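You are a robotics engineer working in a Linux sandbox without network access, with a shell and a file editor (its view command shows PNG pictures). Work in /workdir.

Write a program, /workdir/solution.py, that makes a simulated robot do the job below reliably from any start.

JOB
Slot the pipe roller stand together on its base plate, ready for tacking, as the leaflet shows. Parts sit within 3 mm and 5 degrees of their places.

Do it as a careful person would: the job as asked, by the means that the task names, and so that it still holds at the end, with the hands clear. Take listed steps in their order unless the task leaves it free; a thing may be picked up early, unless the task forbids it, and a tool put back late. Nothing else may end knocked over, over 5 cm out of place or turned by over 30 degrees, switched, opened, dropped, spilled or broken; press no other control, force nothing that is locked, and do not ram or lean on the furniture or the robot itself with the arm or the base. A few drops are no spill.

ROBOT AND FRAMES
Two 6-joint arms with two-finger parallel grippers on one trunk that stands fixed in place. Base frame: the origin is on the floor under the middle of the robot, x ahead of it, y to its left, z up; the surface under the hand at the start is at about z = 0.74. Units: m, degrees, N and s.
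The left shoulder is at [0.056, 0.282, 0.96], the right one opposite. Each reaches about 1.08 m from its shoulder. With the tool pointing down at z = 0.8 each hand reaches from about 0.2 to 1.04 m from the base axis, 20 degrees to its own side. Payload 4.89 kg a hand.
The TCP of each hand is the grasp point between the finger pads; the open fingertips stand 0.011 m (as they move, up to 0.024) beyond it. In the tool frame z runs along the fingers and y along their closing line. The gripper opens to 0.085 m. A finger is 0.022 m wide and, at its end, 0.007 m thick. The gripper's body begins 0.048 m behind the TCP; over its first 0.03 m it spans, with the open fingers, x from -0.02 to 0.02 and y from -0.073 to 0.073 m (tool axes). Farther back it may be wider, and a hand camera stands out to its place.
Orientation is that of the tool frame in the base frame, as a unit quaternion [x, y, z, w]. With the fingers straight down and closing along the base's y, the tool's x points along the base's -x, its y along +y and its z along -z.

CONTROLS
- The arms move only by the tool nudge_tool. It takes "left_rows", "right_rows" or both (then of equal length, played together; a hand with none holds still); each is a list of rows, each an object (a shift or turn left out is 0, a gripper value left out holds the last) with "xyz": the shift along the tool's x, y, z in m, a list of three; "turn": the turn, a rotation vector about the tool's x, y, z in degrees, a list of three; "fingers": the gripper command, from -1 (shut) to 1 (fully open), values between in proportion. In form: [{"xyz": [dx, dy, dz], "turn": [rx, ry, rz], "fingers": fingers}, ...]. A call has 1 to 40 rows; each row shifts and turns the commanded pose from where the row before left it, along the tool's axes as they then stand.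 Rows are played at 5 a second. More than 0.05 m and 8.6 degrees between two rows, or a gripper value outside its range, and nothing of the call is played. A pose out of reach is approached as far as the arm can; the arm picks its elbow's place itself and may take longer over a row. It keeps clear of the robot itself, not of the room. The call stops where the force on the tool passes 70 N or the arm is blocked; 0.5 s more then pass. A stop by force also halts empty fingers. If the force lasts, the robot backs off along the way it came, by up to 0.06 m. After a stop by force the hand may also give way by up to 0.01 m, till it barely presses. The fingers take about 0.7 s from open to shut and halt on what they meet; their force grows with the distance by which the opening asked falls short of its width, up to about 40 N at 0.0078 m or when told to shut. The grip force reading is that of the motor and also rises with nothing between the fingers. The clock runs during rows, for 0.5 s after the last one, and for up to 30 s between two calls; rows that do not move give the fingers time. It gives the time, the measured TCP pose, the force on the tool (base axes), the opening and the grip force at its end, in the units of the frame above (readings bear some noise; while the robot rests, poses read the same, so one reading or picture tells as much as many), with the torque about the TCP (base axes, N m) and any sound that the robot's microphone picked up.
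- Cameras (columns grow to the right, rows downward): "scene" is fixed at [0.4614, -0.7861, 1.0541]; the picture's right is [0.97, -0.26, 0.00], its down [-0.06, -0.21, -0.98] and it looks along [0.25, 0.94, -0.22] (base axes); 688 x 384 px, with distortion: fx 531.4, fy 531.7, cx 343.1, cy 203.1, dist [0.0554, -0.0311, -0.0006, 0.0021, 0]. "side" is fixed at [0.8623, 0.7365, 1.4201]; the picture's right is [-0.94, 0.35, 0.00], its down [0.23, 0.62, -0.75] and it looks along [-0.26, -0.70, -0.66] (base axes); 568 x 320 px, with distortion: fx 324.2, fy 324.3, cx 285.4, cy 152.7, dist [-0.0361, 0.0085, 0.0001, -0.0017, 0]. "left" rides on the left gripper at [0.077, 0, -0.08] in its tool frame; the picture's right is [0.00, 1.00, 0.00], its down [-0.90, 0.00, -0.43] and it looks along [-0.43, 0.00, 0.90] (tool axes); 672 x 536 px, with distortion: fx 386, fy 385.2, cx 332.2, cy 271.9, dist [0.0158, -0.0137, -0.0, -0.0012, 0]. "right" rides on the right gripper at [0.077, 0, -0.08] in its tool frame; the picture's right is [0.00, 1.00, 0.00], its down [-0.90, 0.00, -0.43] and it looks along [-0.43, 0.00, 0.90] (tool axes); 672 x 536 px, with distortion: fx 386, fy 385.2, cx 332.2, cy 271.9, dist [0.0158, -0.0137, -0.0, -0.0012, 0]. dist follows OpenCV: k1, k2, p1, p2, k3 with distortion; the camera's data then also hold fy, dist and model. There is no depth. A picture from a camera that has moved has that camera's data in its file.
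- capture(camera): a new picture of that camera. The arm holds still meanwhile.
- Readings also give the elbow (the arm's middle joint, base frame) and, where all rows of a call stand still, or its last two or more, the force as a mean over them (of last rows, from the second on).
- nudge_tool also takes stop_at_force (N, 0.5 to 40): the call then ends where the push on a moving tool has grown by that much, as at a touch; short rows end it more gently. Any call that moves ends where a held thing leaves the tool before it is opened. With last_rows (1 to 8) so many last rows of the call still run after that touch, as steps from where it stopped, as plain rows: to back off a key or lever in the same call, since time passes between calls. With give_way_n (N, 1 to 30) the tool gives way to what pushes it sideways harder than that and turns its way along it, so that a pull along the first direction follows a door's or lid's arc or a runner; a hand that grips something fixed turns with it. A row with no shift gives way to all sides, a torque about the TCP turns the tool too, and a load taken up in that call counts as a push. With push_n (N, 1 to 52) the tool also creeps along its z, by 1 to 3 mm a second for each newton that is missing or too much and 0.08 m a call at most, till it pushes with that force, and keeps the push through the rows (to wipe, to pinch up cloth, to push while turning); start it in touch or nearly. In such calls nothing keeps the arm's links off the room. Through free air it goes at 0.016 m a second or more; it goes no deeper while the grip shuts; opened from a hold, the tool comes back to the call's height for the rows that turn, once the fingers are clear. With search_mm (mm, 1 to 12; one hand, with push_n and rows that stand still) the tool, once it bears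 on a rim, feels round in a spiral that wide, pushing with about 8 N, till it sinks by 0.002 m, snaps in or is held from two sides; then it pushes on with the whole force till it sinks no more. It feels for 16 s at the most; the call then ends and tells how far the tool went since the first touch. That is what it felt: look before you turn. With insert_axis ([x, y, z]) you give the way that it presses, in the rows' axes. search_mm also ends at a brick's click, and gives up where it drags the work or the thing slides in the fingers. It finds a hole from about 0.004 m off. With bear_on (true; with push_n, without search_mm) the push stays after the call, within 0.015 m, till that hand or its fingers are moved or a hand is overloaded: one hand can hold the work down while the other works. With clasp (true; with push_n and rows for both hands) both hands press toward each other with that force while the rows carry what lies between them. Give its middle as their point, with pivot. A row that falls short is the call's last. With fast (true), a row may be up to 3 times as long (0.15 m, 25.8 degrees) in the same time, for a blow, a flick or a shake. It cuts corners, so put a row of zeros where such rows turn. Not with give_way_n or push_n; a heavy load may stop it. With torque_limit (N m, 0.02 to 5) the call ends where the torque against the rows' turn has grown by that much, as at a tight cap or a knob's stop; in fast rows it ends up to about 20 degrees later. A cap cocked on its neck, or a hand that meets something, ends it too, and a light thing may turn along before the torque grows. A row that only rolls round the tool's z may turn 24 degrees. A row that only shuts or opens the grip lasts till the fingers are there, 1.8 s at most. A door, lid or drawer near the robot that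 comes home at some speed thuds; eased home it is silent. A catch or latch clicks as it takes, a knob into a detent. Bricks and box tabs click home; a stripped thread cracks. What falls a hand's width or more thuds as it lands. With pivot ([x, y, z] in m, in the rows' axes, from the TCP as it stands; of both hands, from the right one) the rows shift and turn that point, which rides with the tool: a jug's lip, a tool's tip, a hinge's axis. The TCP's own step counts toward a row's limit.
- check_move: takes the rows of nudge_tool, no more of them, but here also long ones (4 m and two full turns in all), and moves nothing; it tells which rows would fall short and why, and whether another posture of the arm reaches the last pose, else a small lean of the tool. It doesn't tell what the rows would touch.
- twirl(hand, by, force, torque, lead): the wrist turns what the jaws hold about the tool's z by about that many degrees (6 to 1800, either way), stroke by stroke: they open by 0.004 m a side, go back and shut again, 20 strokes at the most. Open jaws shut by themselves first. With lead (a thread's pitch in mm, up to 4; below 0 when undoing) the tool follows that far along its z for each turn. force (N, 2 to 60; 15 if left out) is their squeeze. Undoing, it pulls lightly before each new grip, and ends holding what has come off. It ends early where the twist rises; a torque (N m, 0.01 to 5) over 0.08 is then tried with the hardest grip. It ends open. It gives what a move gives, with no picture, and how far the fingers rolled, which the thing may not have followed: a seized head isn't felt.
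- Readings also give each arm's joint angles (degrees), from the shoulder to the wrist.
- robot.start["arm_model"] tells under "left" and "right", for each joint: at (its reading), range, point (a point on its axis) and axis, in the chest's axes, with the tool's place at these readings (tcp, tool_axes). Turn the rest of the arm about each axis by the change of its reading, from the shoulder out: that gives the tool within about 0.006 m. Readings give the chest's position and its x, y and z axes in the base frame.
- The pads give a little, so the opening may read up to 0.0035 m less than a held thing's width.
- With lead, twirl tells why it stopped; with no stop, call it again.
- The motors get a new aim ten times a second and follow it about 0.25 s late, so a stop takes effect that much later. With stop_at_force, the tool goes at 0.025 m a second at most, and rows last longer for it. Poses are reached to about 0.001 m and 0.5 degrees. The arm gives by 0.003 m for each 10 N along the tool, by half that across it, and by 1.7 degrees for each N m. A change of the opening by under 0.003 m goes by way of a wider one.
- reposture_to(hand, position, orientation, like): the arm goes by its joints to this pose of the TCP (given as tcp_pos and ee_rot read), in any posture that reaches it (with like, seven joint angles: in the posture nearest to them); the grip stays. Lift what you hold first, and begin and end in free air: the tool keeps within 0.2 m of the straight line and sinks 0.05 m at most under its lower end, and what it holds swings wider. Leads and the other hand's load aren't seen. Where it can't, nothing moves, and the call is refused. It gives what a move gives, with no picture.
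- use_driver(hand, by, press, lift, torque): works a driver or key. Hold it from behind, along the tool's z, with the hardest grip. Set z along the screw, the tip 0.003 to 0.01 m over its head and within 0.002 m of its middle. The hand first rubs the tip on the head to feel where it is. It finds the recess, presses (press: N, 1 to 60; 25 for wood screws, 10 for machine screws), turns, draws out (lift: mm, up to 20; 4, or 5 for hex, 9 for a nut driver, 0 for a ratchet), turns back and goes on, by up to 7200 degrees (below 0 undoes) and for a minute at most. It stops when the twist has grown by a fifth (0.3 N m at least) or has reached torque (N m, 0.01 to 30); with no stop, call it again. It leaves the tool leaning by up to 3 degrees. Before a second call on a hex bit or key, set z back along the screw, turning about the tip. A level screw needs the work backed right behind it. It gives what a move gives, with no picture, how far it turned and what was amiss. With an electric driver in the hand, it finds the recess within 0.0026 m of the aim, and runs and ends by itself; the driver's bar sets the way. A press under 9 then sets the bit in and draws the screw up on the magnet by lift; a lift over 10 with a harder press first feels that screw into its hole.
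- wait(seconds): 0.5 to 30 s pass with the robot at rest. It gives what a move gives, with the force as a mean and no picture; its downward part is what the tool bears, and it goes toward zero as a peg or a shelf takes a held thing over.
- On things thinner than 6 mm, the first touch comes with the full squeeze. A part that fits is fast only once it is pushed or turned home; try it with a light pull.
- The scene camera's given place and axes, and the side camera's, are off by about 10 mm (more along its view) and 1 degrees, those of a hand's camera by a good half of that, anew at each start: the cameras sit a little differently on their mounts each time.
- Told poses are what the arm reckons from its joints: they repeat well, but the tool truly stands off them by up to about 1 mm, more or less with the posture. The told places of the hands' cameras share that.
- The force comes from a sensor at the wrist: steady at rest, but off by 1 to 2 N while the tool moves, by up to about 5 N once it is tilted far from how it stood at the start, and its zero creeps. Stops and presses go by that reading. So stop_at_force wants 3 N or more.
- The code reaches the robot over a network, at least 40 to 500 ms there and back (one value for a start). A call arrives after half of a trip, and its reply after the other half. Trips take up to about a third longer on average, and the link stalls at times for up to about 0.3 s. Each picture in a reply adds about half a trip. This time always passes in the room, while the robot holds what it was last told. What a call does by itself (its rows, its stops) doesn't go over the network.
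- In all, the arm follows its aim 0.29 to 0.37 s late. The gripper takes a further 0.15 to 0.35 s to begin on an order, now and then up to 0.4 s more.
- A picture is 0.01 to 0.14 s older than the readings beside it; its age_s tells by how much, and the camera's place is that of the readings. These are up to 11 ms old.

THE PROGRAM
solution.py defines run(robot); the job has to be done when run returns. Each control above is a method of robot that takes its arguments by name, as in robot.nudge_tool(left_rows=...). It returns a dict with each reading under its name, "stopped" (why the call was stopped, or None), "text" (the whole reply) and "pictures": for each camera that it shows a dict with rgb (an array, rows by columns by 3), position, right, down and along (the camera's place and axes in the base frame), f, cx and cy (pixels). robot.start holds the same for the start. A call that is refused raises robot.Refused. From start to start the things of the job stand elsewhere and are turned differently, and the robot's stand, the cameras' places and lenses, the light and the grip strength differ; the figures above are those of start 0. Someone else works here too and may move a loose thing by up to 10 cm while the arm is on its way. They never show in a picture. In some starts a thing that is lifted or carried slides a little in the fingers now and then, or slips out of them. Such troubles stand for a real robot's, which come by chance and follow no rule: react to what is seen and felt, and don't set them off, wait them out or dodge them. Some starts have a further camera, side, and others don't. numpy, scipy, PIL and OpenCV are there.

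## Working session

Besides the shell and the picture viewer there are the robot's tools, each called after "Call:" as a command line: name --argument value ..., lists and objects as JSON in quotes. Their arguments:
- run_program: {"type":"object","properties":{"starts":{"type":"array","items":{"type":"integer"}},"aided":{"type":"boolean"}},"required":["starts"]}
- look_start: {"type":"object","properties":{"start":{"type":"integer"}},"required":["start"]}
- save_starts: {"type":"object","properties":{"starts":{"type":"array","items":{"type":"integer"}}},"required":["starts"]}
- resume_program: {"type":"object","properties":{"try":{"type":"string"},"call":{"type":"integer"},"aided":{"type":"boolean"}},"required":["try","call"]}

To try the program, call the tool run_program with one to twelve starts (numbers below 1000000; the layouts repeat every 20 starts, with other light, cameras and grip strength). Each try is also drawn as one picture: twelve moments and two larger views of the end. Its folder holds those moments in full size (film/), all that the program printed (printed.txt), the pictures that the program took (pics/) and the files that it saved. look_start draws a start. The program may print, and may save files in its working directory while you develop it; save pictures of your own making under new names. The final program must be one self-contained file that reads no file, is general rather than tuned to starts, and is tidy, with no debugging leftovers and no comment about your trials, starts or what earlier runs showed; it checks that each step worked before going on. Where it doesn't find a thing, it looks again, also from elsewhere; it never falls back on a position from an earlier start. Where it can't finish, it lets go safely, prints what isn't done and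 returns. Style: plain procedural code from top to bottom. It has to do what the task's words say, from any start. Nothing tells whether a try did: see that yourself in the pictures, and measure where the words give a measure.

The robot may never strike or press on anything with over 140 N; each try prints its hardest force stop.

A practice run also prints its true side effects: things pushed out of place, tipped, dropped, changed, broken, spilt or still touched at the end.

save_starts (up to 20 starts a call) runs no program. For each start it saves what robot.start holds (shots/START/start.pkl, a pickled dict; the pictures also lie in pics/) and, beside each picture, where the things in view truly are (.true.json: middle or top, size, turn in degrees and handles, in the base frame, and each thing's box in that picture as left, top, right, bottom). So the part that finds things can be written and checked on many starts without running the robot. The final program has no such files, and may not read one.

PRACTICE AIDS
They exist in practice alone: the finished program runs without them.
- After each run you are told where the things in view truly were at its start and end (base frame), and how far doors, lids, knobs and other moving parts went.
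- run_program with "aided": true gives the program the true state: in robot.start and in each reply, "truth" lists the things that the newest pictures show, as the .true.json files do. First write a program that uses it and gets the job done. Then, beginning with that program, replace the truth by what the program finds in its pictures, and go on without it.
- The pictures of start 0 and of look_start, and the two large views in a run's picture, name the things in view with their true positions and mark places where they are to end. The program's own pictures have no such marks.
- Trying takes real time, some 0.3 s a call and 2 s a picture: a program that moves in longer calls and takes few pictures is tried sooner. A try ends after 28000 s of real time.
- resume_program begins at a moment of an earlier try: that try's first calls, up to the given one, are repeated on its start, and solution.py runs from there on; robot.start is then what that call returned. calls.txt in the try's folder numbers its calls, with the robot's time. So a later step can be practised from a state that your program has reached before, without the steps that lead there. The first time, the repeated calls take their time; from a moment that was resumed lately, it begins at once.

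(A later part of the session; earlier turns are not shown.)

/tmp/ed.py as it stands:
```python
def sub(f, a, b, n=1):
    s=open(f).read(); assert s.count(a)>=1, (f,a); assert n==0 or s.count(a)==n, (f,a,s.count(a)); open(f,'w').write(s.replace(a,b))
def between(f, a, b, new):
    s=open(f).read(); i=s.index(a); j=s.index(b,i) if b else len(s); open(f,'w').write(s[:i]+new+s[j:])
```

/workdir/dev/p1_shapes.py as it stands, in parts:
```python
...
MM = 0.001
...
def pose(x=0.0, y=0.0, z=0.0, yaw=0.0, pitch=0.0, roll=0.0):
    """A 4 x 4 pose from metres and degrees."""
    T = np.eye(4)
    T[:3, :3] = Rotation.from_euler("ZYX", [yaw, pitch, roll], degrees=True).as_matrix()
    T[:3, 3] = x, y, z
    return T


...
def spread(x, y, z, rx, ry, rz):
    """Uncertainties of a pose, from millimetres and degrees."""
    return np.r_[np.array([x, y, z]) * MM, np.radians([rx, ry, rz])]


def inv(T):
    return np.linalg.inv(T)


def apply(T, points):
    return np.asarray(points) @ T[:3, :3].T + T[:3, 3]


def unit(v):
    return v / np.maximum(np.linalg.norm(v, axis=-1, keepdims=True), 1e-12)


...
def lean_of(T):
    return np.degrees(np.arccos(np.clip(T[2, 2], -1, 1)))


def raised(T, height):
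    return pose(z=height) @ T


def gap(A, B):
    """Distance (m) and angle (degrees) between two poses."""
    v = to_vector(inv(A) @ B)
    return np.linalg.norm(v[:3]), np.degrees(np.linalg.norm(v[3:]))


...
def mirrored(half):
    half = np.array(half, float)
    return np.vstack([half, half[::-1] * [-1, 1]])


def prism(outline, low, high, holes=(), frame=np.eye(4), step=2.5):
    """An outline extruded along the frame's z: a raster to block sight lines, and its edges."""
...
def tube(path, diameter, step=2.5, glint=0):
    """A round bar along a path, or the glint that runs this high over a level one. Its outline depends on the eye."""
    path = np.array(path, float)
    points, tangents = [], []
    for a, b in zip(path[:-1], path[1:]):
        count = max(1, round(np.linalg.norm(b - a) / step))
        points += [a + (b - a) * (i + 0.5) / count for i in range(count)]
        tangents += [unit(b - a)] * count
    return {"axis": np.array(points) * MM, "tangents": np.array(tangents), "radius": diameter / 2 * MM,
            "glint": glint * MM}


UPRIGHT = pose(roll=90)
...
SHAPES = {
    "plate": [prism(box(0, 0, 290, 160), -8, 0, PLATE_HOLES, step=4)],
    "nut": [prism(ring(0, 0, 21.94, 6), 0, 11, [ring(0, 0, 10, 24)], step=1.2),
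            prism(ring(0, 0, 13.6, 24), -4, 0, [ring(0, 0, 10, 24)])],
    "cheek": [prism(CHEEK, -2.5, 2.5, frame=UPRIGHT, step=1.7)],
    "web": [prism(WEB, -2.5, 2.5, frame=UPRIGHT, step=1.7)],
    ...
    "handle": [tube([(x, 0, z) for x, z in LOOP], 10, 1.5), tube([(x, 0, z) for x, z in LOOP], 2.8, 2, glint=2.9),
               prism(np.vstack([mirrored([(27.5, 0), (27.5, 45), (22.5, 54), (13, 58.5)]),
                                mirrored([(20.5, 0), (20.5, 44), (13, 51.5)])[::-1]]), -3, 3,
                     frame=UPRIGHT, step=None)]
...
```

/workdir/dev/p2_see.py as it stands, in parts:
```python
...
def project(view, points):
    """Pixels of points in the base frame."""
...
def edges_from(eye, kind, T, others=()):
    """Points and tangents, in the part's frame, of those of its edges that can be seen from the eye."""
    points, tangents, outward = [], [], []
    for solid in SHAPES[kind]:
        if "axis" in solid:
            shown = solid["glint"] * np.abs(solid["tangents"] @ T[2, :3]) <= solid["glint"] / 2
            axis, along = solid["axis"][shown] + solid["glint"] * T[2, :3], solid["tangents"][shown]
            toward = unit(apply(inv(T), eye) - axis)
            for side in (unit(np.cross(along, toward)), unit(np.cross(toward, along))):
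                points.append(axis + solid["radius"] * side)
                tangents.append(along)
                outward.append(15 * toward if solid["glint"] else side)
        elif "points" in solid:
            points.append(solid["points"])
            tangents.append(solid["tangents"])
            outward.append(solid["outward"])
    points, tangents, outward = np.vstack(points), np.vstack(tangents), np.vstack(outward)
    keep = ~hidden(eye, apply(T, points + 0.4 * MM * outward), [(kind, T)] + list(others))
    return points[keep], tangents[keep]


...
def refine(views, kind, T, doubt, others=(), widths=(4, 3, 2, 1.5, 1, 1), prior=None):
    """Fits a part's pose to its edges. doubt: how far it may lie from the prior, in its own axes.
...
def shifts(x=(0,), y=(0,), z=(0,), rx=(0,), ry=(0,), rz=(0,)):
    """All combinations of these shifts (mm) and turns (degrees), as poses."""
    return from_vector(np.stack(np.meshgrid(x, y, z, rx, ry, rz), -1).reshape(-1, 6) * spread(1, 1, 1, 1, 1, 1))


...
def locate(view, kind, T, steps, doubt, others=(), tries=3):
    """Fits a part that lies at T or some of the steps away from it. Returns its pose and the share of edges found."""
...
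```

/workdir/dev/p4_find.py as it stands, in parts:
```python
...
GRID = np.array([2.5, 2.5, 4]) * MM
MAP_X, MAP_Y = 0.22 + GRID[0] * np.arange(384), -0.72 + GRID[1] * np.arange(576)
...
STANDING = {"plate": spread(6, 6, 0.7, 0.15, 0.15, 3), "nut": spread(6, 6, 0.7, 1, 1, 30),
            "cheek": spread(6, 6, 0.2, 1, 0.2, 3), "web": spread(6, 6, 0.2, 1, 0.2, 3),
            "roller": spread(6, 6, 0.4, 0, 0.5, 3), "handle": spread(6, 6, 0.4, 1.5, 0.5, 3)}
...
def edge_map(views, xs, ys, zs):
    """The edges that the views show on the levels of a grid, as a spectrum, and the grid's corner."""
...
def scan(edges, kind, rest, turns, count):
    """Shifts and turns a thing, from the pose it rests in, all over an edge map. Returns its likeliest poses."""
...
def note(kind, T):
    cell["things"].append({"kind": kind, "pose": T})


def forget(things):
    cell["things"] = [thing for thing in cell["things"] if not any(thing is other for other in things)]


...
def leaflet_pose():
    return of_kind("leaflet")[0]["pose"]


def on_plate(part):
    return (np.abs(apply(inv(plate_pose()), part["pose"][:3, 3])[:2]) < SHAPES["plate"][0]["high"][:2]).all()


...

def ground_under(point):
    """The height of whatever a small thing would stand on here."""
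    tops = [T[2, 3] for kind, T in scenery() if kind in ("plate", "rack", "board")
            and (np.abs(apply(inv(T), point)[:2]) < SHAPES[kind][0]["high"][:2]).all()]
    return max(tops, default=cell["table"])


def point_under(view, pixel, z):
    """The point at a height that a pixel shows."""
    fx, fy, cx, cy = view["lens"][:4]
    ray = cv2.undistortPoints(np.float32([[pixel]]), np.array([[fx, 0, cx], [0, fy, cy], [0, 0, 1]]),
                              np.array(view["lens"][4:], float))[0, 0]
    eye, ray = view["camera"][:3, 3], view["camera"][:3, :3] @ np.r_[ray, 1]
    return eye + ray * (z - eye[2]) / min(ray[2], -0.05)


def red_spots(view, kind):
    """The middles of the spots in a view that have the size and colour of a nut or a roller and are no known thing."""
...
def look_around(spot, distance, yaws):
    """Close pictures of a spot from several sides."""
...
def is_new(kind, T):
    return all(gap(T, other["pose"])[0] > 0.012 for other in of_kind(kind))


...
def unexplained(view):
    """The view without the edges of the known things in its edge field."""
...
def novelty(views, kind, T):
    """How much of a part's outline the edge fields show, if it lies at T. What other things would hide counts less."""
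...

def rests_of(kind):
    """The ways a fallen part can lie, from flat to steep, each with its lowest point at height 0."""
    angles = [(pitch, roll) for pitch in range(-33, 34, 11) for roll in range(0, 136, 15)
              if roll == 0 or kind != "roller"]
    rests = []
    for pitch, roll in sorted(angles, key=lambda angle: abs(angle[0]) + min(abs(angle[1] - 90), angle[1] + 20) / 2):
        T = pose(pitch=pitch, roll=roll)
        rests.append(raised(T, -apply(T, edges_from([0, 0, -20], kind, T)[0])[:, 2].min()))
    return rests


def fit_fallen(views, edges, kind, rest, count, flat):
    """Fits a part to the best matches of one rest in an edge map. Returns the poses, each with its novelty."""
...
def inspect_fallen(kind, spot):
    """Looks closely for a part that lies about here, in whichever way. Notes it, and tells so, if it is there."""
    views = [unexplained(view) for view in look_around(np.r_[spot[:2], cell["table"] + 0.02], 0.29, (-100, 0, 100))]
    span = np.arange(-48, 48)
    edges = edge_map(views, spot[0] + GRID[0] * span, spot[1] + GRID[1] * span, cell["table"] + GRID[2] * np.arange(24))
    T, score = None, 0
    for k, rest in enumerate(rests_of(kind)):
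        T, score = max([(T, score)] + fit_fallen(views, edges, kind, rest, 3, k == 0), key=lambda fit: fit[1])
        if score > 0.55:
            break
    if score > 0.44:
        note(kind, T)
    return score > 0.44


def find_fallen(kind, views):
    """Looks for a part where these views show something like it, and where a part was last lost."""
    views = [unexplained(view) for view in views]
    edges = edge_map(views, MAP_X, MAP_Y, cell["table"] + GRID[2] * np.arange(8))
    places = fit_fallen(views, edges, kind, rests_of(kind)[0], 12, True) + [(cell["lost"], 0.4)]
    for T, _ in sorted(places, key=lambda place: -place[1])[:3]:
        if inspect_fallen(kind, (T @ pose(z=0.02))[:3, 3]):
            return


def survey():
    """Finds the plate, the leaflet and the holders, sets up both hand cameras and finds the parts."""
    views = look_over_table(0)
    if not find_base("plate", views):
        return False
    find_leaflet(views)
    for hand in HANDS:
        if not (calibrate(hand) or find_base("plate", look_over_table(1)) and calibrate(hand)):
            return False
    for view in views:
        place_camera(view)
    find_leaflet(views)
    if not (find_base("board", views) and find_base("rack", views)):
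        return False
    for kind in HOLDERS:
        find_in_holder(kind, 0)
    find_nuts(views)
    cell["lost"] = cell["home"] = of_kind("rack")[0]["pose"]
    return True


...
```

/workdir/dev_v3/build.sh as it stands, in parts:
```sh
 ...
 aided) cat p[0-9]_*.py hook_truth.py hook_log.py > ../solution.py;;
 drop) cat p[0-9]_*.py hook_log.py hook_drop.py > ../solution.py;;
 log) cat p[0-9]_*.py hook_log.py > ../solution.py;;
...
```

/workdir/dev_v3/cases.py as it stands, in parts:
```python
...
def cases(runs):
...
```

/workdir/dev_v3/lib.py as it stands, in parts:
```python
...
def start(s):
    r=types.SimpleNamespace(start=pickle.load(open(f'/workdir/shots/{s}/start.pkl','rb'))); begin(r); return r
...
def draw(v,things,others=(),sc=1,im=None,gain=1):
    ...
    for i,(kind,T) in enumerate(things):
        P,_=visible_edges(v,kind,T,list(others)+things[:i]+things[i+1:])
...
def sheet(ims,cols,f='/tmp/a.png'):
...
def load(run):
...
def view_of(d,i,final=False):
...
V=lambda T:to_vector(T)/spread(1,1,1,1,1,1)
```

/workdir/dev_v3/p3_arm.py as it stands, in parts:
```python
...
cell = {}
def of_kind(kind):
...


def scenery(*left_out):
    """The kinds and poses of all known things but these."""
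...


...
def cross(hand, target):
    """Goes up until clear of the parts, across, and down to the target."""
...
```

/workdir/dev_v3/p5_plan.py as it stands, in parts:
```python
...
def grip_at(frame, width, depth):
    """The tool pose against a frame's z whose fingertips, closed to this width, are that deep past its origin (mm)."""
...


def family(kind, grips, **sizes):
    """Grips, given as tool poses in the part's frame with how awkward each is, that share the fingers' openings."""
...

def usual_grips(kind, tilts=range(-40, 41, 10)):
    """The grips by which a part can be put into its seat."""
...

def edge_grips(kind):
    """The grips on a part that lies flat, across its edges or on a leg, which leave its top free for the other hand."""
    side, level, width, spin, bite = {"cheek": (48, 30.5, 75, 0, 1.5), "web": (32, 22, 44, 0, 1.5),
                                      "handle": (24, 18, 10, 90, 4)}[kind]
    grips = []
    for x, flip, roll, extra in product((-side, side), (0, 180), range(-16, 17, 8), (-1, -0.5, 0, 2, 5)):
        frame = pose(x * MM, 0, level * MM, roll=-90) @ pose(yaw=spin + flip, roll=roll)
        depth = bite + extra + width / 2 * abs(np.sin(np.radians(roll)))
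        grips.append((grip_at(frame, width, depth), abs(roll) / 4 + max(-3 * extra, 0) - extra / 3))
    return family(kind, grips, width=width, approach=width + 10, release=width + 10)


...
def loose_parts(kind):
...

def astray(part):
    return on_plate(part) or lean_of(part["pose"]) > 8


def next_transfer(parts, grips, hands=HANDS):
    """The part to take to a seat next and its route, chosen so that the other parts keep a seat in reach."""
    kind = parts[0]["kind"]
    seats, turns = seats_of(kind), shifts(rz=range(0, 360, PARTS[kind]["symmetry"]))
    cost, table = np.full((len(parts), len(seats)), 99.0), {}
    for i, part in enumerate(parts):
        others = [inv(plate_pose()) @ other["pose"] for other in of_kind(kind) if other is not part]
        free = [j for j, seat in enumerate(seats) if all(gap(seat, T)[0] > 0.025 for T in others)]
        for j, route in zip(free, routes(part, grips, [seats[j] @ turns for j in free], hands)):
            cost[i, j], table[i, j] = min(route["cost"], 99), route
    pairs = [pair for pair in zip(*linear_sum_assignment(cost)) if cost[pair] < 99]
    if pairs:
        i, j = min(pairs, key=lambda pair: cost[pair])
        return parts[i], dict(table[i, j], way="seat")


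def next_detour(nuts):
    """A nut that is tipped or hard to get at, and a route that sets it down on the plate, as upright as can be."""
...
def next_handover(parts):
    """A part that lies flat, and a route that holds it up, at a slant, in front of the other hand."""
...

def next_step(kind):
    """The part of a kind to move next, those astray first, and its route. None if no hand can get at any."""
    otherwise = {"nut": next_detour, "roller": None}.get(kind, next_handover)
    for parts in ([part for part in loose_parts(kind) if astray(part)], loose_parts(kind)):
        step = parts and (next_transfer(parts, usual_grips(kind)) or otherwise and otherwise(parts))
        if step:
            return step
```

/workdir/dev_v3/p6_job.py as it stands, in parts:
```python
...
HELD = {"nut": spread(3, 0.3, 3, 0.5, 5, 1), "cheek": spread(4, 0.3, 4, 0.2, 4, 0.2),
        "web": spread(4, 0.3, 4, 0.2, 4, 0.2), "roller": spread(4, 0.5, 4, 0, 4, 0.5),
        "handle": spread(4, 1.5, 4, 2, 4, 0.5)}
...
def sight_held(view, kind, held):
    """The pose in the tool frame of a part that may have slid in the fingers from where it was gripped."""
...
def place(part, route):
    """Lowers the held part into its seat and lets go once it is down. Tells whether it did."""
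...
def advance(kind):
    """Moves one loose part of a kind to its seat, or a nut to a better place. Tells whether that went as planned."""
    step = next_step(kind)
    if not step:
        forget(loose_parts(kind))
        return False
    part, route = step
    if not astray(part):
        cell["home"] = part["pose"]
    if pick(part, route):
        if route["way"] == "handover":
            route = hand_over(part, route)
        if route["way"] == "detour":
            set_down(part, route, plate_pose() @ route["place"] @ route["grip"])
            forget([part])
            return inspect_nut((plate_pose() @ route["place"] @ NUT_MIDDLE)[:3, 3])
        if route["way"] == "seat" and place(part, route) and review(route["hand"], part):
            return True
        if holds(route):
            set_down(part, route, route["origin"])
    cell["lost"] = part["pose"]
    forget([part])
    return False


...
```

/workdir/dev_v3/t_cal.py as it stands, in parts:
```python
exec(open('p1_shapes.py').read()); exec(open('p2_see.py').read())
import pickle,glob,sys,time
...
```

View /tmp/a.png

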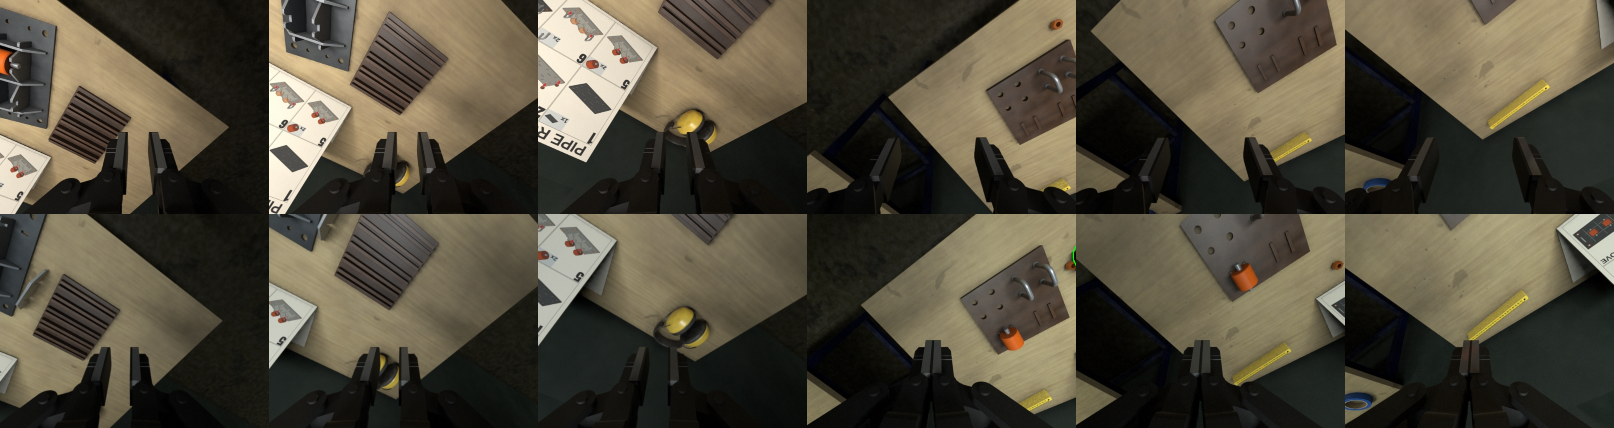

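```bash
cd /workdir/dev; cat > /tmp/e1.py <<'EOF'
import sys; sys.path.insert(0,'/tmp')
from ed import *
between('p4_find.py','def find_fallen(','def survey(','''def find_fallen(kind, views):
    """Looks for a part where these views show something like it, and where a part was last lost."""
    if kind == "roller":
        places = [(pose(*spot), 1) for view in views for spot in red_spots(view, kind)]
    else:
        views = [unexplained(view) for view in views]
        edges = edge_map(views, MAP_X, MAP_Y, cell["table"] + GRID[2] * np.arange(8))
        places = fit_fallen(views, edges, kind, rests_of(kind)[0], 12, True)
    done = []
    for T, _ in sorted(places + [(cell["lost"], 0.22)], key=lambda place: -place[1]):
        spot = (T @ pose(z=0.02))[:2, 3]
        if len(done) < 3 and all(np.linalg.norm(spot - other) > 0.06 for other in done):
            if inspect_fallen(kind, spot):
                return
            done.append(spot)


''')
sub('p4_find.py','look_around(np.r_[spot[:2], cell["table"] + 0.02], 0.29','look_around(np.r_[spot, cell["table"] + 0.02], 0.29')
sub('p5_plan.py','''def edge_grips(kind):''','''def axle_grips():
    """The grips on the two ends of a roller's axle."""
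    grips = [(grip_at(pose(yaw=90, pitch=tilt), 75, 8), (tilt / 20) ** 2) for tilt in range(-40, 41, 10)]
    return family("roller", grips, width=75, approach=85, release=85)


def edge_grips(kind):''')
between('p5_plan.py','def next_step(','',"""def next_step(kind):
    \"\"\"The part of a kind to move next, those lying on the plate first, and its route. None if none can be got at.\"\"\"
    for parts in ([part for part in loose_parts(kind) if on_plate(part)], loose_parts(kind)):
        step = parts and next_transfer(parts, usual_grips(kind))
        if parts and not step:
            step = (next_detour(parts) if kind == "nut" else
                    next_transfer(parts, axle_grips()) if kind == "roller" else next_handover(parts))
        if step:
            return step
""")
between('p5_plan.py','def astray(','def next_transfer(','')
sub('p6_job.py','    if not astray(part):\n','    if lean_of(part["pose"]) < 8 and not on_plate(part):\n')
sub('hook_drop.py','astray(part)','on_plate(part) or lean_of(part["pose"])>8')
EOF
python /tmp/e1.py
cat > t_handle.py <<'EOF'
from lib import *
import sys
runs=sorted(os.path.basename(r) for r in glob.glob('/workdir/runs/011_*') if os.path.exists(r+'/views.pkl'))
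for run in runs[int(sys.argv[1])::2]:
    d=load(run); start(0); line=run[-3:]
    for i,m in enumerate(d['views']):
        fs=[f for f in m['fits'] if f[0]=='handle' and f[3]>.4]
        if not fs: continue
        v=view_of(d,i); f=fs[-1]
        held=np.linalg.norm(f[2][:3,3]-m['tool'][:3,3])<.06
        if held:
            H=sight_held(v,'handle',inv(m['tool'])@f[1]); T=m['tool']@H; s=refine([v],'handle',T,HELD['handle']/100,(),(1,1))[1]; tag='H'
        else:
            forget([t for t in of_kind('handle') if gap(t['pose'],f[2])[0]<.01]); span=np.arange(-2,2.1)
            T,s=locate(v,'handle',f[1],shifts(x=span*2,y=span*2,rz=span),STANDING['handle'],scenery(),1); tag='S'
        e=V(inv(f[2])@T)
        tr=[t for t in m['truth'] or [] if 'handle' in t['name'] and np.linalg.norm(np.array(t['centre'][:2])-T[:2,3])<.02]
        er=lambda U:np.linalg.norm((U@pose(z=.0265))[:2,3]-tr[0]['centre'][:2])*1000 if tr else -1
        line+=' | %s %.2f>%.2f e%.1f>%.1f'%(tag,f[3],s,er(f[2]),er(T))
    print(line,flush=True)
EOF
export OMP_NUM_THREADS=1; time (python t_handle.py 0 > /tmp/a0 2>&1 & python t_handle.py 1 > /tmp/a1 2>&1; wait); cat /tmp/a0 /tmp/a1
```

```text
105 | S 0.78>0.67 e1.4>1.3 | S 0.60>0.58 e0.7>0.7 | S 0.76>0.62 e0.3>0.9 | S 0.78>0.78 e0.7>0.5 | S 0.69>0.62 e0.4>0.4 | S 0.76>0.61 e0.7>0.7 | S 0.69>0.68 e0.1>0.3
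107 | S 0.68>0.78 e2.8>0.8 | S 0.63>0.61 e1.1>1.1 | S 0.73>0.61 e1.0>0.6 | S 0.68>0.67 e1.1>1.1 | S 0.69>0.64 e1.0>1.0 | S 0.84>0.63 e0.2>0.3 | S 0.81>0.82 e0.5>0.5
114 | S 0.77>0.76 e1.1>1.1
123 | S 0.68>0.68 e1.1>1.0 | S 0.63>0.58 e0.2>0.2 | S 0.66>0.64 e0.4>0.4 | S 0.84>0.83 e0.3>0.2 | S 0.72>0.65 e1.2>1.2 | S 0.73>0.59 e0.8>0.8 | S 0.72>0.70 e0.5>0.5
130 | S 0.81>0.83 e0.3>0.3 | S 0.68>0.60 e0.7>0.7 | S 0.75>0.63 e0.5>0.9 | S 0.78>0.75 e0.2>0.3 | S 0.73>0.68 e1.0>1.0 | S 0.59>0.60 e1.4>2.2 | S 0.74>0.75 e1.9>1.8 | S 0.55>0.52 e1.5>2.3 | S 0.75>0.79 e1.8>2.0 | S 0.70>0.60 e1.4>1.4 | S 0.82>0.82 e1.0>1.0 | S 0.71>0.55 e1.2>0.7 | S 0.83>0.81 e1.8>1.8
137 | S 0.47>0.52 e4.8>4.6 | S 0.53>0.57 e0.6>0.7 | S 0.81>0.68 e0.8>0.7 | S 0.82>0.84 e0.2>0.2 | S 0.80>0.82 e0.4>0.4 | S 0.53>0.47 e0.7>0.3 | S 0.64>0.59 e0.7>0.5 | S 0.71>0.76 e0.5>0.4
106 | S 0.74>0.80 e2.3>1.0 | S 0.70>0.65 e0.4>0.3 | S 0.76>0.67 e0.5>0.6 | S 0.73>0.71 e0.2>0.1 | S 0.71>0.67 e0.7>0.7 | S 0.79>0.65 e0.5>0.3 | S 0.73>0.73 e1.3>0.8
108 | S 0.71>0.72 e0.9>1.0 | S 0.77>0.68 e0.7>0.9 | S 0.79>0.67 e1.0>1.1 | S 0.90>0.88 e0.2>0.3 | S 0.77>0.69 e0.9>0.9 | S 0.44>0.40 e-1.0>-1.0 | S 0.40>0.37 e-1.0>-1.0 | S 0.49>0.43 e-1.0>-1.0 | S 0.48>0.41 e-1.0>-1.0 | S 0.41>0.37 e-1.0>-1.0 | S 0.41>0.37 e-1.0>-1.0 | S 0.42>0.36 e-1.0>-1.0
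121 | S 0.77>0.66 e1.4>1.4 | S 0.66>0.61 e0.6>0.6 | S 0.82>0.66 e0.4>0.6 | S 0.83>0.84 e0.9>0.9 | S 0.66>0.60 e0.6>0.6 | S 0.68>0.61 e1.1>1.4 | S 0.74>0.70 e0.8>1.2
125 | S 0.78>0.77 e1.8>1.0 | S 0.60>0.58 e0.3>0.1 | S 0.73>0.61 e0.3>0.6 | S 0.78>0.78 e1.1>1.5 | S 0.69>0.62 e0.2>0.2 | S 0.76>0.67 e0.4>0.4 | S 0.77>0.71 e0.6>0.7
134 | S 0.44>0.30 e5.6>9.9 | S 0.57>0.54 e0.7>0.7 | S 0.66>0.59 e0.4>0.1 | S 0.77>0.70 e0.5>0.2 | S 0.76>0.78 e0.7>0.7 | S 0.53>0.48 e1.7>0.6 | S 0.70>0.62 e0.2>0.3 | S 0.71>0.70 e0.6>0.6
139 | S 0.71>0.73 e2.8>1.4
real	0m2.887s
user	0m5.423s
sys	0m0.204s
```

```bash
cd /workdir/dev; cat > /tmp/e1.py <<'EOF'
import sys; sys.path.insert(0,'/tmp')
from ed import *
between('p2_see.py','''        if "axis" in solid:
            shown''','''        elif "points" in solid:''','''        if "axis" in solid and (not solid["glint"] or abs(T[2, 1]) > 0.6):
            axis = solid["axis"] + solid["glint"] * T[2, :3]
            toward = unit(apply(inv(T), eye) - axis)
            for sign in (-1, 1):
                side = sign * unit(np.cross(solid["tangents"], toward))
                points.append(axis + solid["radius"] * side)
                tangents.append(solid["tangents"])
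                outward.append(15 * toward if solid["glint"] else side)
''')
sub('p1_shapes.py','''"""A round bar along a path, or the glint that runs this high over a level one. Its outline depends on the eye."""''',
'''"""A round bar along a path, or the glint that runs this high over one that lies. Its outline depends on the eye."""''')
EOF
python /tmp/e1.py
export OMP_NUM_THREADS=1; time (python t_handle.py 0 > /tmp/a0 2>&1 & python t_handle.py 1 > /tmp/a1 2>&1; wait); cat /tmp/a0 /tmp/a1
```

```text
105 | S 0.78>0.77 e1.4>1.4 | S 0.60>0.60 e0.7>0.7 | S 0.76>0.68 e0.3>0.9 | S 0.78>0.78 e0.7>0.5 | S 0.69>0.65 e0.4>1.6 | S 0.76>0.70 e0.7>0.6 | S 0.69>0.68 e0.1>0.3
107 | S 0.68>0.67 e2.8>2.8 | S 0.63>0.63 e1.1>1.1 | S 0.73>0.73 e1.0>1.1 | S 0.68>0.67 e1.1>1.1 | S 0.69>0.65 e1.0>0.9 | S 0.84>0.72 e0.2>0.2 | S 0.81>0.82 e0.5>0.5
114 | S 0.77>0.76 e1.1>1.2
123 | S 0.68>0.66 e1.1>1.0 | S 0.63>0.61 e0.2>0.2 | S 0.66>0.66 e0.4>0.5 | S 0.84>0.83 e0.3>0.2 | S 0.72>0.68 e1.2>1.2 | S 0.73>0.70 e0.8>0.8 | S 0.72>0.70 e0.5>0.5
130 | S 0.81>0.81 e0.3>0.3 | S 0.68>0.64 e0.7>0.7 | S 0.75>0.73 e0.5>0.6 | S 0.78>0.76 e0.2>0.3 | S 0.73>0.74 e1.0>1.0 | S 0.59>0.65 e1.4>2.2 | S 0.74>0.75 e1.9>1.8 | S 0.55>0.50 e1.5>2.3 | S 0.75>0.79 e1.8>2.0 | S 0.70>0.69 e1.4>1.3 | S 0.82>0.82 e1.0>1.0 | S 0.71>0.59 e1.2>0.7 | S 0.83>0.81 e1.8>1.8
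137 | S 0.47>0.46 e4.8>4.8 | S 0.53>0.52 e0.6>0.6 | S 0.81>0.78 e0.8>0.8 | S 0.82>0.84 e0.2>0.2 | S 0.80>0.80 e0.4>0.4 | S 0.53>0.49 e0.7>0.4 | S 0.64>0.63 e0.7>0.7 | S 0.71>0.76 e0.5>0.4
106 | S 0.74>0.79 e2.3>1.0 | S 0.70>0.69 e0.4>0.4 | S 0.76>0.77 e0.5>0.5 | S 0.73>0.71 e0.2>0.1 | S 0.71>0.72 e0.7>0.7 | S 0.79>0.82 e0.5>0.4 | S 0.73>0.73 e1.3>0.8
108 | S 0.71>0.71 e0.9>0.9 | S 0.77>0.72 e0.7>0.9 | S 0.79>0.75 e1.0>1.0 | S 0.90>0.88 e0.2>0.3 | S 0.77>0.73 e0.9>0.9 | S 0.44>0.45 e-1.0>-1.0 | S 0.40>0.41 e-1.0>-1.0 | S 0.49>0.50 e-1.0>-1.0 | S 0.48>0.46 e-1.0>-1.0 | S 0.41>0.40 e-1.0>-1.0 | S 0.41>0.42 e-1.0>-1.0 | S 0.42>0.41 e-1.0>-1.0
121 | S 0.77>0.76 e1.4>1.4 | S 0.66>0.64 e0.6>0.6 | S 0.82>0.73 e0.4>0.7 | S 0.83>0.84 e0.9>0.9 | S 0.66>0.66 e0.6>0.6 | S 0.68>0.69 e1.1>1.4 | S 0.74>0.71 e0.8>1.2
125 | S 0.78>0.77 e1.8>1.8 | S 0.60>0.57 e0.3>0.2 | S 0.73>0.70 e0.3>0.3 | S 0.78>0.78 e1.1>1.0 | S 0.69>0.66 e0.2>0.3 | S 0.76>0.73 e0.4>0.4 | S 0.77>0.74 e0.6>0.7
134 | S 0.44>0.46 e5.6>4.9 | S 0.57>0.52 e0.7>4.2 | S 0.66>0.61 e0.4>0.4 | S 0.77>0.76 e0.5>0.4 | S 0.76>0.75 e0.7>0.7 | S 0.53>0.49 e1.7>1.8 | S 0.70>0.66 e0.2>0.2 | S 0.71>0.70 e0.6>0.6
139 | S 0.71>0.72 e2.8>1.4
real	0m2.933s
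user	0m5.588s
sys	0m0.199s
```

```bash
cd /workdir/dev; cat > t_fall.py <<'EOF'
from cases import *
import sys
cs=cases([f'013_start{s}' for s in range(200,208)])
seen=set()
import lib
for n,c in enumerate(cs):
    key=(c['run'],c['kind'],tuple((c['spot'][:2]/.08).round()))
    if key in seen: continue
    seen.add(key)
    if len(seen)%2!=int(sys.argv[1]): continue
    if len(sys.argv)>2 and c["kind"] not in sys.argv[2:]: continue
    if c['run'][-3:] in ('205','206') and c['kind'] in ('web',): continue
    start(0); vs=[view_of(c['d'],c['i']+k) for k in range(3)]; kind,spot=c['kind'],c['spot']; t0=time.time()
    near=[(np.round(np.array(t['centre'][:2])-spot[:2],2).tolist(),t['tilt']) for t in c['truth'] if np.abs(np.array(t['centre'][:2])-spot[:2]).max()<.12]
    if not near and n%3: continue
    lib.look_around=lambda *a:vs; res=[]; ff=fit_fallen
    def f2(*a):
        r=ff(*a); res.extend(r); return r
    lib.fit_fallen=f2; ok=lib.inspect_fallen(kind,spot[:2])
    T,s=max(res,key=lambda f:f[1],default=(np.eye(4),0))
    err=min([np.linalg.norm((T@pose(z=c['off']))[:3,3]-t['centre']) for t in c['truth']],default=1)
    print(c['run'][-3:],c['i'],kind,'FOUND' if ok else '-----','n%.2f e%.1f l%.0f'%(s,err*1000,lean_of(T)),near,'%.0fs'%(time.time()-t0),flush=True)
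EOF
export OMP_NUM_THREADS=1; time (timeout 560 python t_fall.py 0 > /tmp/a0 2>&1 & timeout 560 python t_fall.py 1 > /tmp/a1 2>&1; wait); cat /tmp/a0 /tmp/a1 | sort -k3,3 -k1,1 -k2n
```

```text
200 40 cheek FOUND n0.66 e1.1 l90 [([0.0, 0.08], 0), ([0.01, -0.0], 90)] 1s
202 52 cheek FOUND n0.54 e1.1 l90 [([-0.01, -0.0], 90)] 63s
203 40 cheek FOUND n0.50 e1.1 l0 [([-0.0, -0.0], 0)] 59s
205 40 cheek FOUND n0.66 e1.6 l90 [([0.01, 0.0], 90)] 1s
205 66 cheek FOUND n0.59 e1.4 l90 [([0.04, 0.0], 90)] 1s
206 55 cheek FOUND n0.50 e0.6 l4 [([0.0, -0.01], 4)] 59s
206 58 cheek ----- n0.22 e194.5 l21 [([0.02, -0.11], 4)] 65s
200 238 handle FOUND n0.51 e2.6 l105 [([-0.05, -0.04], 93)] 37s
200 241 handle ----- n0.22 e177.0 l90 [] 35s
200 257 handle ----- n0.17 e424.5 l125 [] 35s
201 144 handle ----- n0.16 e420.8 l104 [] 35s
201 154 handle FOUND n0.52 e2.3 l93 [([0.05, 0.09], 91), ([0.01, 0.01], 93)] 42s
202 174 handle ----- n0.26 e570.4 l20 [] 45s
202 177 handle FOUND n0.54 e1.9 l99 [([0.01, 0.01], 91)] 50s
204 176 handle ----- n0.28 e1.6 l14 [([0.0, 0.02], 0)] 44s
205 368 handle FOUND n0.55 e6.1 l90 [([-0.0, -0.04], 93)] 45s
205 371 handle FOUND n0.55 e6.4 l90 [([0.01, -0.01], 93)] 49s
205 389 handle ----- n0.33 e437.0 l36 [] 49s
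205 405 handle ----- n0.30 e633.0 l2 [] 44s
205 459 handle ----- n0.18 e597.6 l53 [] 45s
206 342 handle FOUND n0.58 e5.0 l89 [([0.0, 0.0], 90)] 1s
206 360 handle ----- n0.23 e90.2 l91 [([-0.07, -0.09], 0), ([-0.07, -0.09], 0)] 47s
200 145 roller ----- n0.10 e28.6 l1 [([-0.02, 0.01], 90)] 4s
200 148 roller ----- n0.11 e308.1 l0 [] 4s
200 180 roller ----- n0.11 e371.9 l0 [] 4s
200 196 roller ----- n0.11 e448.9 l0 [] 4s
204 141 roller FOUND n0.54 e0.6 l0 [([0.07, -0.08], 90), ([-0.0, 0.0], 90)] 4s
205 251 roller ----- n0.12 e49.0 l22 [([0.01, -0.1], 90)] 5s
205 278 roller FOUND n0.55 e0.6 l0 [([0.0, 0.0], 90)] 4s
205 312 roller FOUND n0.54 e0.7 l35 [([0.01, 0.02], 90), ([-0.0, 0.0], 90), ([-0.0, -0.0], 90), ([0.01, 0.03], 90), ([-0.0, -0.0], 89), ([-0.0, -0.0], 90), ([0.01, 0.05], 90), ([0.0, -0.0], 56)] 5s
206 261 roller FOUND n0.59 e0.7 l24 [([0.0, 0.0], 91), ([-0.0, -0.0], 91), ([0.01, -0.0], 65)] 2s
206 291 roller FOUND n0.64 e0.8 l34 [([-0.0, -0.0], 90), ([-0.0, -0.0], 90), ([0.0, 0.0], 57)] 3s
200 63 web ----- n0.23 e35.3 l8 [([0.0, 0.01], 0), ([-0.0, 0.0], 0)] 39s
200 82 web ----- n0.40 e35.5 l15 [([0.06, 0.02], 0)] 38s
201 66 web FOUND n0.66 e0.7 l90 [([-0.0, -0.0], 89)] 1s
202 75 web FOUND n0.52 e1.1 l0 [([-0.0, 0.0], 0)] 47s
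204 60 web FOUND n0.47 e1.0 l59 [([-0.02, 0.01], 0), ([0.02, 0.01], 0), ([-0.0, 0.0], 58), ([0.02, 0.01], 4)] 48s
207 76 web ----- n0.40 e67.4 l40 [([0.04, -0.0], 0)] 47s
real	9m20.010s
user	18m13.207s
sys	0m0.492s
```

```bash
cd /workdir/dev; cat > /tmp/t.py <<'EOF'
import sys; sys.path.insert(0,'/workdir/dev')
from cases import *
import lib
cs=[c for c in cases([f'013_start{s}' for s in range(200,208)]) if c['kind']=='handle' and any(np.abs(np.array(t['centre'][:2])-c['spot'][:2]).max()<.06 and t['tilt']>80 for t in c['truth'])]
old=prism(np.vstack([mirrored([(28, 0), (28, 46), (23, 55), (14, 59)]),mirrored([(20, 0), (20, 44), (13, 51)])[::-1]]), -3.5, 3.5,frame=UPRIGHT, step=None)
new=SHAPES['handle'][2]
ims=[]; seen=set()
for c in cs:
    key=(c['run'],tuple((c['spot'][:2]/.03).round()))
    if key in seen: continue
    seen.add(key)
    start(0); vs=[view_of(c['d'],c['i']+k) for k in range(3)]; spot=c['spot']; span=np.arange(-48,48)
    line=f"{c['run'][-3:]} {c['i']}"
    for occ in (old,new):
        SHAPES['handle'][2]=occ
        us=[unexplained(v) for v in vs]
        edges = edge_map(us, spot[0] + GRID[0] * span, spot[1] + GRID[1] * span, cell["table"] + GRID[2] * np.arange(24))
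        for flat in (True,False):
            T,s=max(fit_fallen(us,edges,'handle',rests_of('handle')[0],3,flat),key=lambda f:f[1])
            t=min(c['truth'],key=lambda t:np.linalg.norm((T@pose(z=.0265))[:3,3]-t['centre']))
            line+=' | %.2f %s l%.0f'%(s,(((T@pose(z=.0265))[:3,3]-t['centre'])*1000).round(1),lean_of(T))
            if flat and occ is new and len(ims)<12:
                for v in vs:
                    im=draw(v,[('handle',T)],sc=2,gain=1.5); u=(project(v,(T@pose(z=.0265))[None,:3,3])[0]*2).astype(int)
                    ims.append(np.pad(im,((200,200),(200,200),(0,0)))[u[1]+70:u[1]+330,u[0]+70:u[0]+330])
    print(line,t['centre'][2],t['tilt'],flush=True)
sheet(ims,6)
EOF
python /tmp/t.py
```

```text
200 238 | 0.08 [ 1.3  2.  89.5] l90 | 0.05 [ 0.7  0.2 86.3] l92 | 0.08 [ 1.3  1.9 89.3] l90 | 0.05 [ 0.7  0.2 86.1] l92 0.746 93
200 297 | 0.03 [-0.4 -1.8 89.3] l90 | 0.00 [-0.8 -2.9 88.5] l93 | 0.03 [-0.2 -1.1 89.6] l90 | 0.00 [-0.7 -3.  88.8] l92 0.746 93
201 154 | 0.56 [-1.2 -1.9 -3.1] l88 | 0.51 [-1.2 -1.9 -1. ] l93 | 0.49 [-1.8 -2.5 -7.2] l90 | 0.49 [-1.5 -2.1 -4.1] l94 0.758 93
201 200 | 0.56 [-0.4 -1.6 -4.1] l89 | 0.51 [-1.1 -2.2 -2.8] l87 | 0.56 [-0.  -1.7 -5.4] l89 | 0.49 [-0.6 -2.2 -5.1] l87 0.758 93
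202 177 | 0.07 [-0.9  7.4 89.3] l90 | 0.03 [-0.6  7.2 88.2] l90 | 0.07 [-0.6  7.5 89. ] l90 | 0.03 [-0.4  7.3 87.8] l90 0.746 91
205 368 | 0.54 [-0.7  1.  -6.1] l90 | 0.50 [-0.4  0.7 -3.3] l94 | 0.55 [-0.7  1.1 -6. ] l90 | 0.51 [-0.3  0.7 -3.2] l94 0.758 93
205 371 | 0.54 [-0.3  1.  -6.3] l90 | 0.45 [  0.6  -0.5 -10.1] l91 | 0.55 [-0.3  1.  -6.3] l90 | 0.44 [  0.6  -0.5 -10. ] l91 0.758 93
206 342 | 0.59 [-0.9 -0.4 -1.9] l88 | 0.55 [-1.1 -0.4 -0.8] l90 | 0.58 [-0.4 -0.9 -4.8] l89 | 0.54 [-1.1 -0.4 -0.8] l90 0.758 90
```

View /tmp/a.png

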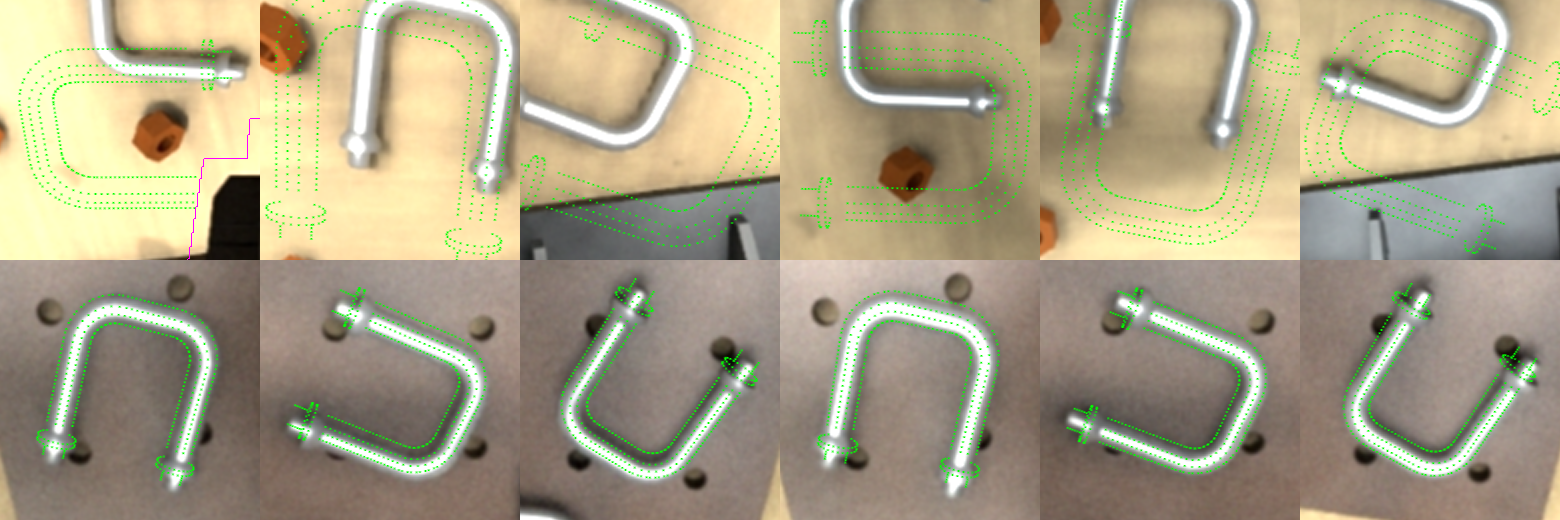

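```bash
cd /workdir/dev; cat > /tmp/e1.py <<'EOF'
import sys; sys.path.insert(0,'/tmp')
from ed import *
between('p2_see.py','''        if "axis" in solid and (not''','''        elif "points" in solid:''','''        if "axis" in solid:
            shown = np.abs(solid["tangents"] @ T[2, :3]) < (0.5 if solid["glint"] else 2)
            axis, along = solid["axis"][shown] + solid["glint"] * T[2, :3], solid["tangents"][shown]
            toward = unit(apply(inv(T), eye) - axis)
            for side in (unit(np.cross(along, toward)), unit(np.cross(toward, along))):
                points.append(axis + solid["radius"] * side)
                tangents.append(along)
                outward.append(15 * toward if solid["glint"] else side)
''')
sub('p1_shapes.py','over one that lies. Its','over a level one. Its')
sub('p1_shapes.py','''mirrored([(27.5, 0), (27.5, 45), (22.5, 54), (13, 58.5)]),
                                mirrored([(20.5, 0), (20.5, 44), (13, 51.5)])[::-1]]), -3, 3,''','''mirrored([(28, 0), (28, 46), (23, 55), (14, 59)]),
                                mirrored([(20, 0), (20, 44), (13, 51)])[::-1]]), -3.5, 3.5,''')
between('p4_find.py','def rests_of(','def find_fallen(','''def sunk(kind, T):
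    """How far a part at T reaches into the ground under it."""
    points = apply(T, edges_from([0, 0, -20], kind, T)[0])
    return np.max(ground_under(points) - points[:, 2])


def rests_of(kind):
    """The ways a fallen part can lie, from flat to steep, each with its lowest point at height 0."""
    angles = [(pitch, roll) for pitch in range(-33, 34, 11) for roll in range(0, 136, 15)
              if roll == 0 or kind != "roller"]
    angles.sort(key=lambda angle: abs(angle[0]) + min(abs(angle[1] - 90), angle[1] + 20) / 2)
    rests = [pose(pitch=pitch, roll=roll) for pitch, roll in angles]
    return [raised(T, sunk(kind, T) - cell["table"]) for T in rests]


def fit_fallen(views, edges, kind, rest, count, flat):
    """Fits a part to the best matches of one rest in an edge map. Returns the poses, each with its novelty."""
    upward = np.abs(rest[2, :3]).round()
    doubt = spread(*(5 - 4.7 * upward), *(1 + 7 * upward)) if flat else spread(5, 5, 5, 8, 8, 8)
    doubt[3] *= kind != "roller"
    fits = []
    for T in scan(edges, kind, rest, range(0, 360, 5), count):
        T = refine(views, kind, raised(T, flat * sunk(kind, T)), doubt, scenery(), (5, 4, 3, 2, 1.5, 1, 1))[0]
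        T = raised(T, max(sunk(kind, T) - MM, 0))
        if is_new(kind, T) and apply(inv(leaflet_pose()), T[:3, 3])[1] < 0:
            fits.append((T, novelty(views, kind, T) + 0.04 * flat))
    return fits


def inspect_fallen(kind, spot):
    """Looks closely for a part that lies about here, in whichever way. Notes it, and tells so, if it is there."""
    views = [unexplained(view) for view in look_around(np.r_[spot, cell["table"] + 0.02], 0.29, (-100, 0, 100))]
    span = np.arange(-48, 48)
    edges = edge_map(views, spot[0] + GRID[0] * span, spot[1] + GRID[1] * span, cell["table"] + GRID[2] * np.r_[-2:22])
    T, score = None, 0
    for k, rest in enumerate(rests_of(kind)[:1] + rests_of(kind)):
        T, score = max([(T, score)] + fit_fallen(views, edges, kind, rest, 3, k == 0), key=lambda fit: fit[1])
        if score > 0.53:
            break
    if score > 0.43:
        note(kind, T)
    return score > 0.43


''')
sub('p4_find.py','cell["table"] + GRID[2] * np.arange(8))','cell["table"] + GRID[2] * np.r_[-2:8])')
between('p4_find.py','def ground_under(','def point_under(','''def ground_under(points):
    """The height of whatever a small thing would stand on at a point, or at each of a stack."""
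    tops = [T[2, 3] * (np.abs(apply(inv(T), points)[..., :2]) < SHAPES[kind][0]["high"][:2]).all(-1)
            for kind, T in scenery() if kind in ("plate", "rack", "board")]
    return np.maximum(np.max(tops, axis=0), cell["table"])


''')
EOF
python /tmp/e1.py; export OMP_NUM_THREADS=1; python t_handle.py 0 > /tmp/a0 2>&1 & python t_handle.py 1 > /tmp/a1 2>&1; wait; cat /tmp/a0 /tmp/a1
sed -i 's/    if not near and n%3: continue/    if not near and (n%3 or len(sys.argv)>2): continue/' t_fall.py
time (timeout 560 python t_fall.py 0 handle roller > /tmp/a0 2>&1 & timeout 560 python t_fall.py 1 handle roller > /tmp/a1 2>&1; wait); cat /tmp/a0 /tmp/a1 | sort -k3,3 -k1,1 -k2n | cut -c1-120
```

```text
105 | S 0.78>0.68 e1.4>1.4 | S 0.60>0.58 e0.7>0.7 | S 0.76>0.60 e0.3>0.9 | S 0.78>0.80 e0.7>0.5 | S 0.69>0.65 e0.4>0.4 | S 0.76>0.65 e0.7>0.7 | S 0.69>0.70 e0.1>0.3
107 | S 0.68>0.62 e2.8>2.8 | S 0.63>0.62 e1.1>1.1 | S 0.73>0.61 e1.0>0.6 | S 0.68>0.69 e1.1>1.1 | S 0.69>0.66 e1.0>1.0 | S 0.84>0.68 e0.2>0.2 | S 0.81>0.82 e0.5>0.5
114 | S 0.77>0.76 e1.1>1.1
123 | S 0.68>0.70 e1.1>0.6 | S 0.63>0.59 e0.2>0.3 | S 0.66>0.65 e0.4>0.4 | S 0.84>0.83 e0.3>0.2 | S 0.72>0.68 e1.2>1.2 | S 0.73>0.61 e0.8>0.8 | S 0.72>0.71 e0.5>0.5
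130 | S 0.81>0.82 e0.3>0.3 | S 0.68>0.64 e0.7>0.7 | S 0.75>0.65 e0.5>0.8 | S 0.78>0.78 e0.2>0.3 | S 0.73>0.69 e1.0>1.0 | S 0.59>0.59 e1.4>2.2 | S 0.74>0.75 e1.9>1.8 | S 0.55>0.57 e1.5>2.4 | S 0.75>0.79 e1.8>2.0 | S 0.70>0.61 e1.4>1.4 | S 0.82>0.82 e1.0>1.0 | S 0.71>0.57 e1.2>0.7 | S 0.83>0.81 e1.8>1.8
137 | S 0.47>0.54 e4.8>4.6 | S 0.53>0.55 e0.6>0.6 | S 0.81>0.70 e0.8>0.7 | S 0.82>0.86 e0.2>0.2 | S 0.80>0.82 e0.4>0.4 | S 0.53>0.48 e0.7>0.3 | S 0.64>0.59 e0.7>0.5 | S 0.71>0.76 e0.5>0.4
106 | S 0.74>0.81 e2.3>1.0 | S 0.70>0.66 e0.4>0.5 | S 0.76>0.67 e0.5>0.6 | S 0.73>0.71 e0.2>0.1 | S 0.71>0.67 e0.7>0.7 | S 0.79>0.68 e0.5>0.3 | S 0.73>0.73 e1.3>0.8
108 | S 0.71>0.72 e0.9>0.9 | S 0.77>0.69 e0.7>0.9 | S 0.79>0.69 e1.0>1.1 | S 0.90>0.90 e0.2>0.3 | S 0.77>0.72 e0.9>0.9 | S 0.44>0.40 e-1.0>-1.0 | S 0.40>0.36 e-1.0>-1.0 | S 0.49>0.44 e-1.0>-1.0 | S 0.48>0.41 e-1.0>-1.0 | S 0.41>0.34 e-1.0>-1.0 | S 0.41>0.36 e-1.0>-1.0 | S 0.42>0.36 e-1.0>-1.0
121 | S 0.77>0.67 e1.4>1.5 | S 0.66>0.64 e0.6>0.6 | S 0.82>0.69 e0.4>0.5 | S 0.83>0.87 e0.9>0.8 | S 0.66>0.60 e0.6>0.6 | S 0.68>0.64 e1.1>1.4 | S 0.74>0.74 e0.8>1.2
125 | S 0.78>0.78 e1.8>1.0 | S 0.60>0.59 e0.3>0.1 | S 0.73>0.62 e0.3>0.6 | S 0.78>0.79 e1.1>1.1 | S 0.69>0.63 e0.2>0.3 | S 0.76>0.69 e0.4>0.4 | S 0.77>0.75 e0.6>0.7
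134 | S 0.44>0.28 e5.6>12.0 | S 0.57>0.56 e0.7>0.7 | S 0.66>0.57 e0.4>0.4 | S 0.77>0.77 e0.5>0.4 | S 0.76>0.78 e0.7>0.8 | S 0.53>0.50 e1.7>1.8 | S 0.70>0.63 e0.2>0.3 | S 0.71>0.71 e0.6>0.6
139 | S 0.71>0.74 e2.8>1.4
200 238 handle FOUND n0.54 e0.9 l92 [([-0.05, -0.04], 93)] 1s
201 154 handle FOUND n0.55 e2.2 l93 [([0.05, 0.09], 91), ([0.01, 0.01], 93)] 1s
202 177 handle FOUND n0.57 e1.2 l91 [([0.01, 0.01], 91)] 1s
204 176 handle FOUND n0.53 e0.8 l0 [([0.0, 0.02], 0)] 4s
205 368 handle FOUND n0.56 e0.7 l92 [([-0.0, -0.04], 93)] 1s
205 371 handle FOUND n0.55 e1.2 l90 [([0.01, -0.01], 93)] 1s
206 342 handle FOUND n0.59 e1.9 l89 [([0.0, 0.0], 90)] 1s
206 345 handle FOUND n0.55 e1.6 l88 [([0.09, -0.02], 90)] 1s
206 360 handle ----- n0.22 e90.4 l89 [([-0.07, -0.09], 0), ([-0.07, -0.09], 0)] 45s
207 227 handle FOUND n0.57 e0.4 l0 [([-0.0, 0.0], 0)] 4s
200 145 roller ----- n0.08 e96.5 l0 [([-0.02, 0.01], 90)] 6s
204 141 roller FOUND n0.54 e0.5 l0 [([0.07, -0.08], 90), ([-0.0, 0.0], 90)] 1s
205 251 roller ----- n0.11 e42.6 l22 [([0.01, -0.1], 90)] 5s
205 278 roller FOUND n0.55 e0.6 l0 [([0.0, 0.0], 90)] 1s
205 312 roller FOUND n0.54 e0.7 l35 [([0.01, 0.02], 90), ([-0.0, 0.0], 90), ([-0.0, -0.0], 90), ([0.01, 0.03], 90), ([-0
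206 261 roller FOUND n0.59 e0.7 l24 [([0.0, 0.0], 91), ([-0.0, -0.0], 91), ([0.01, -0.0], 65)] 2s
206 291 roller FOUND n0.64 e0.8 l34 [([-0.0, -0.0], 90), ([-0.0, -0.0], 90), ([0.0, 0.0], 57)] 4s
real	1m12.087s
user	1m31.755s
sys	0m0.433s
```

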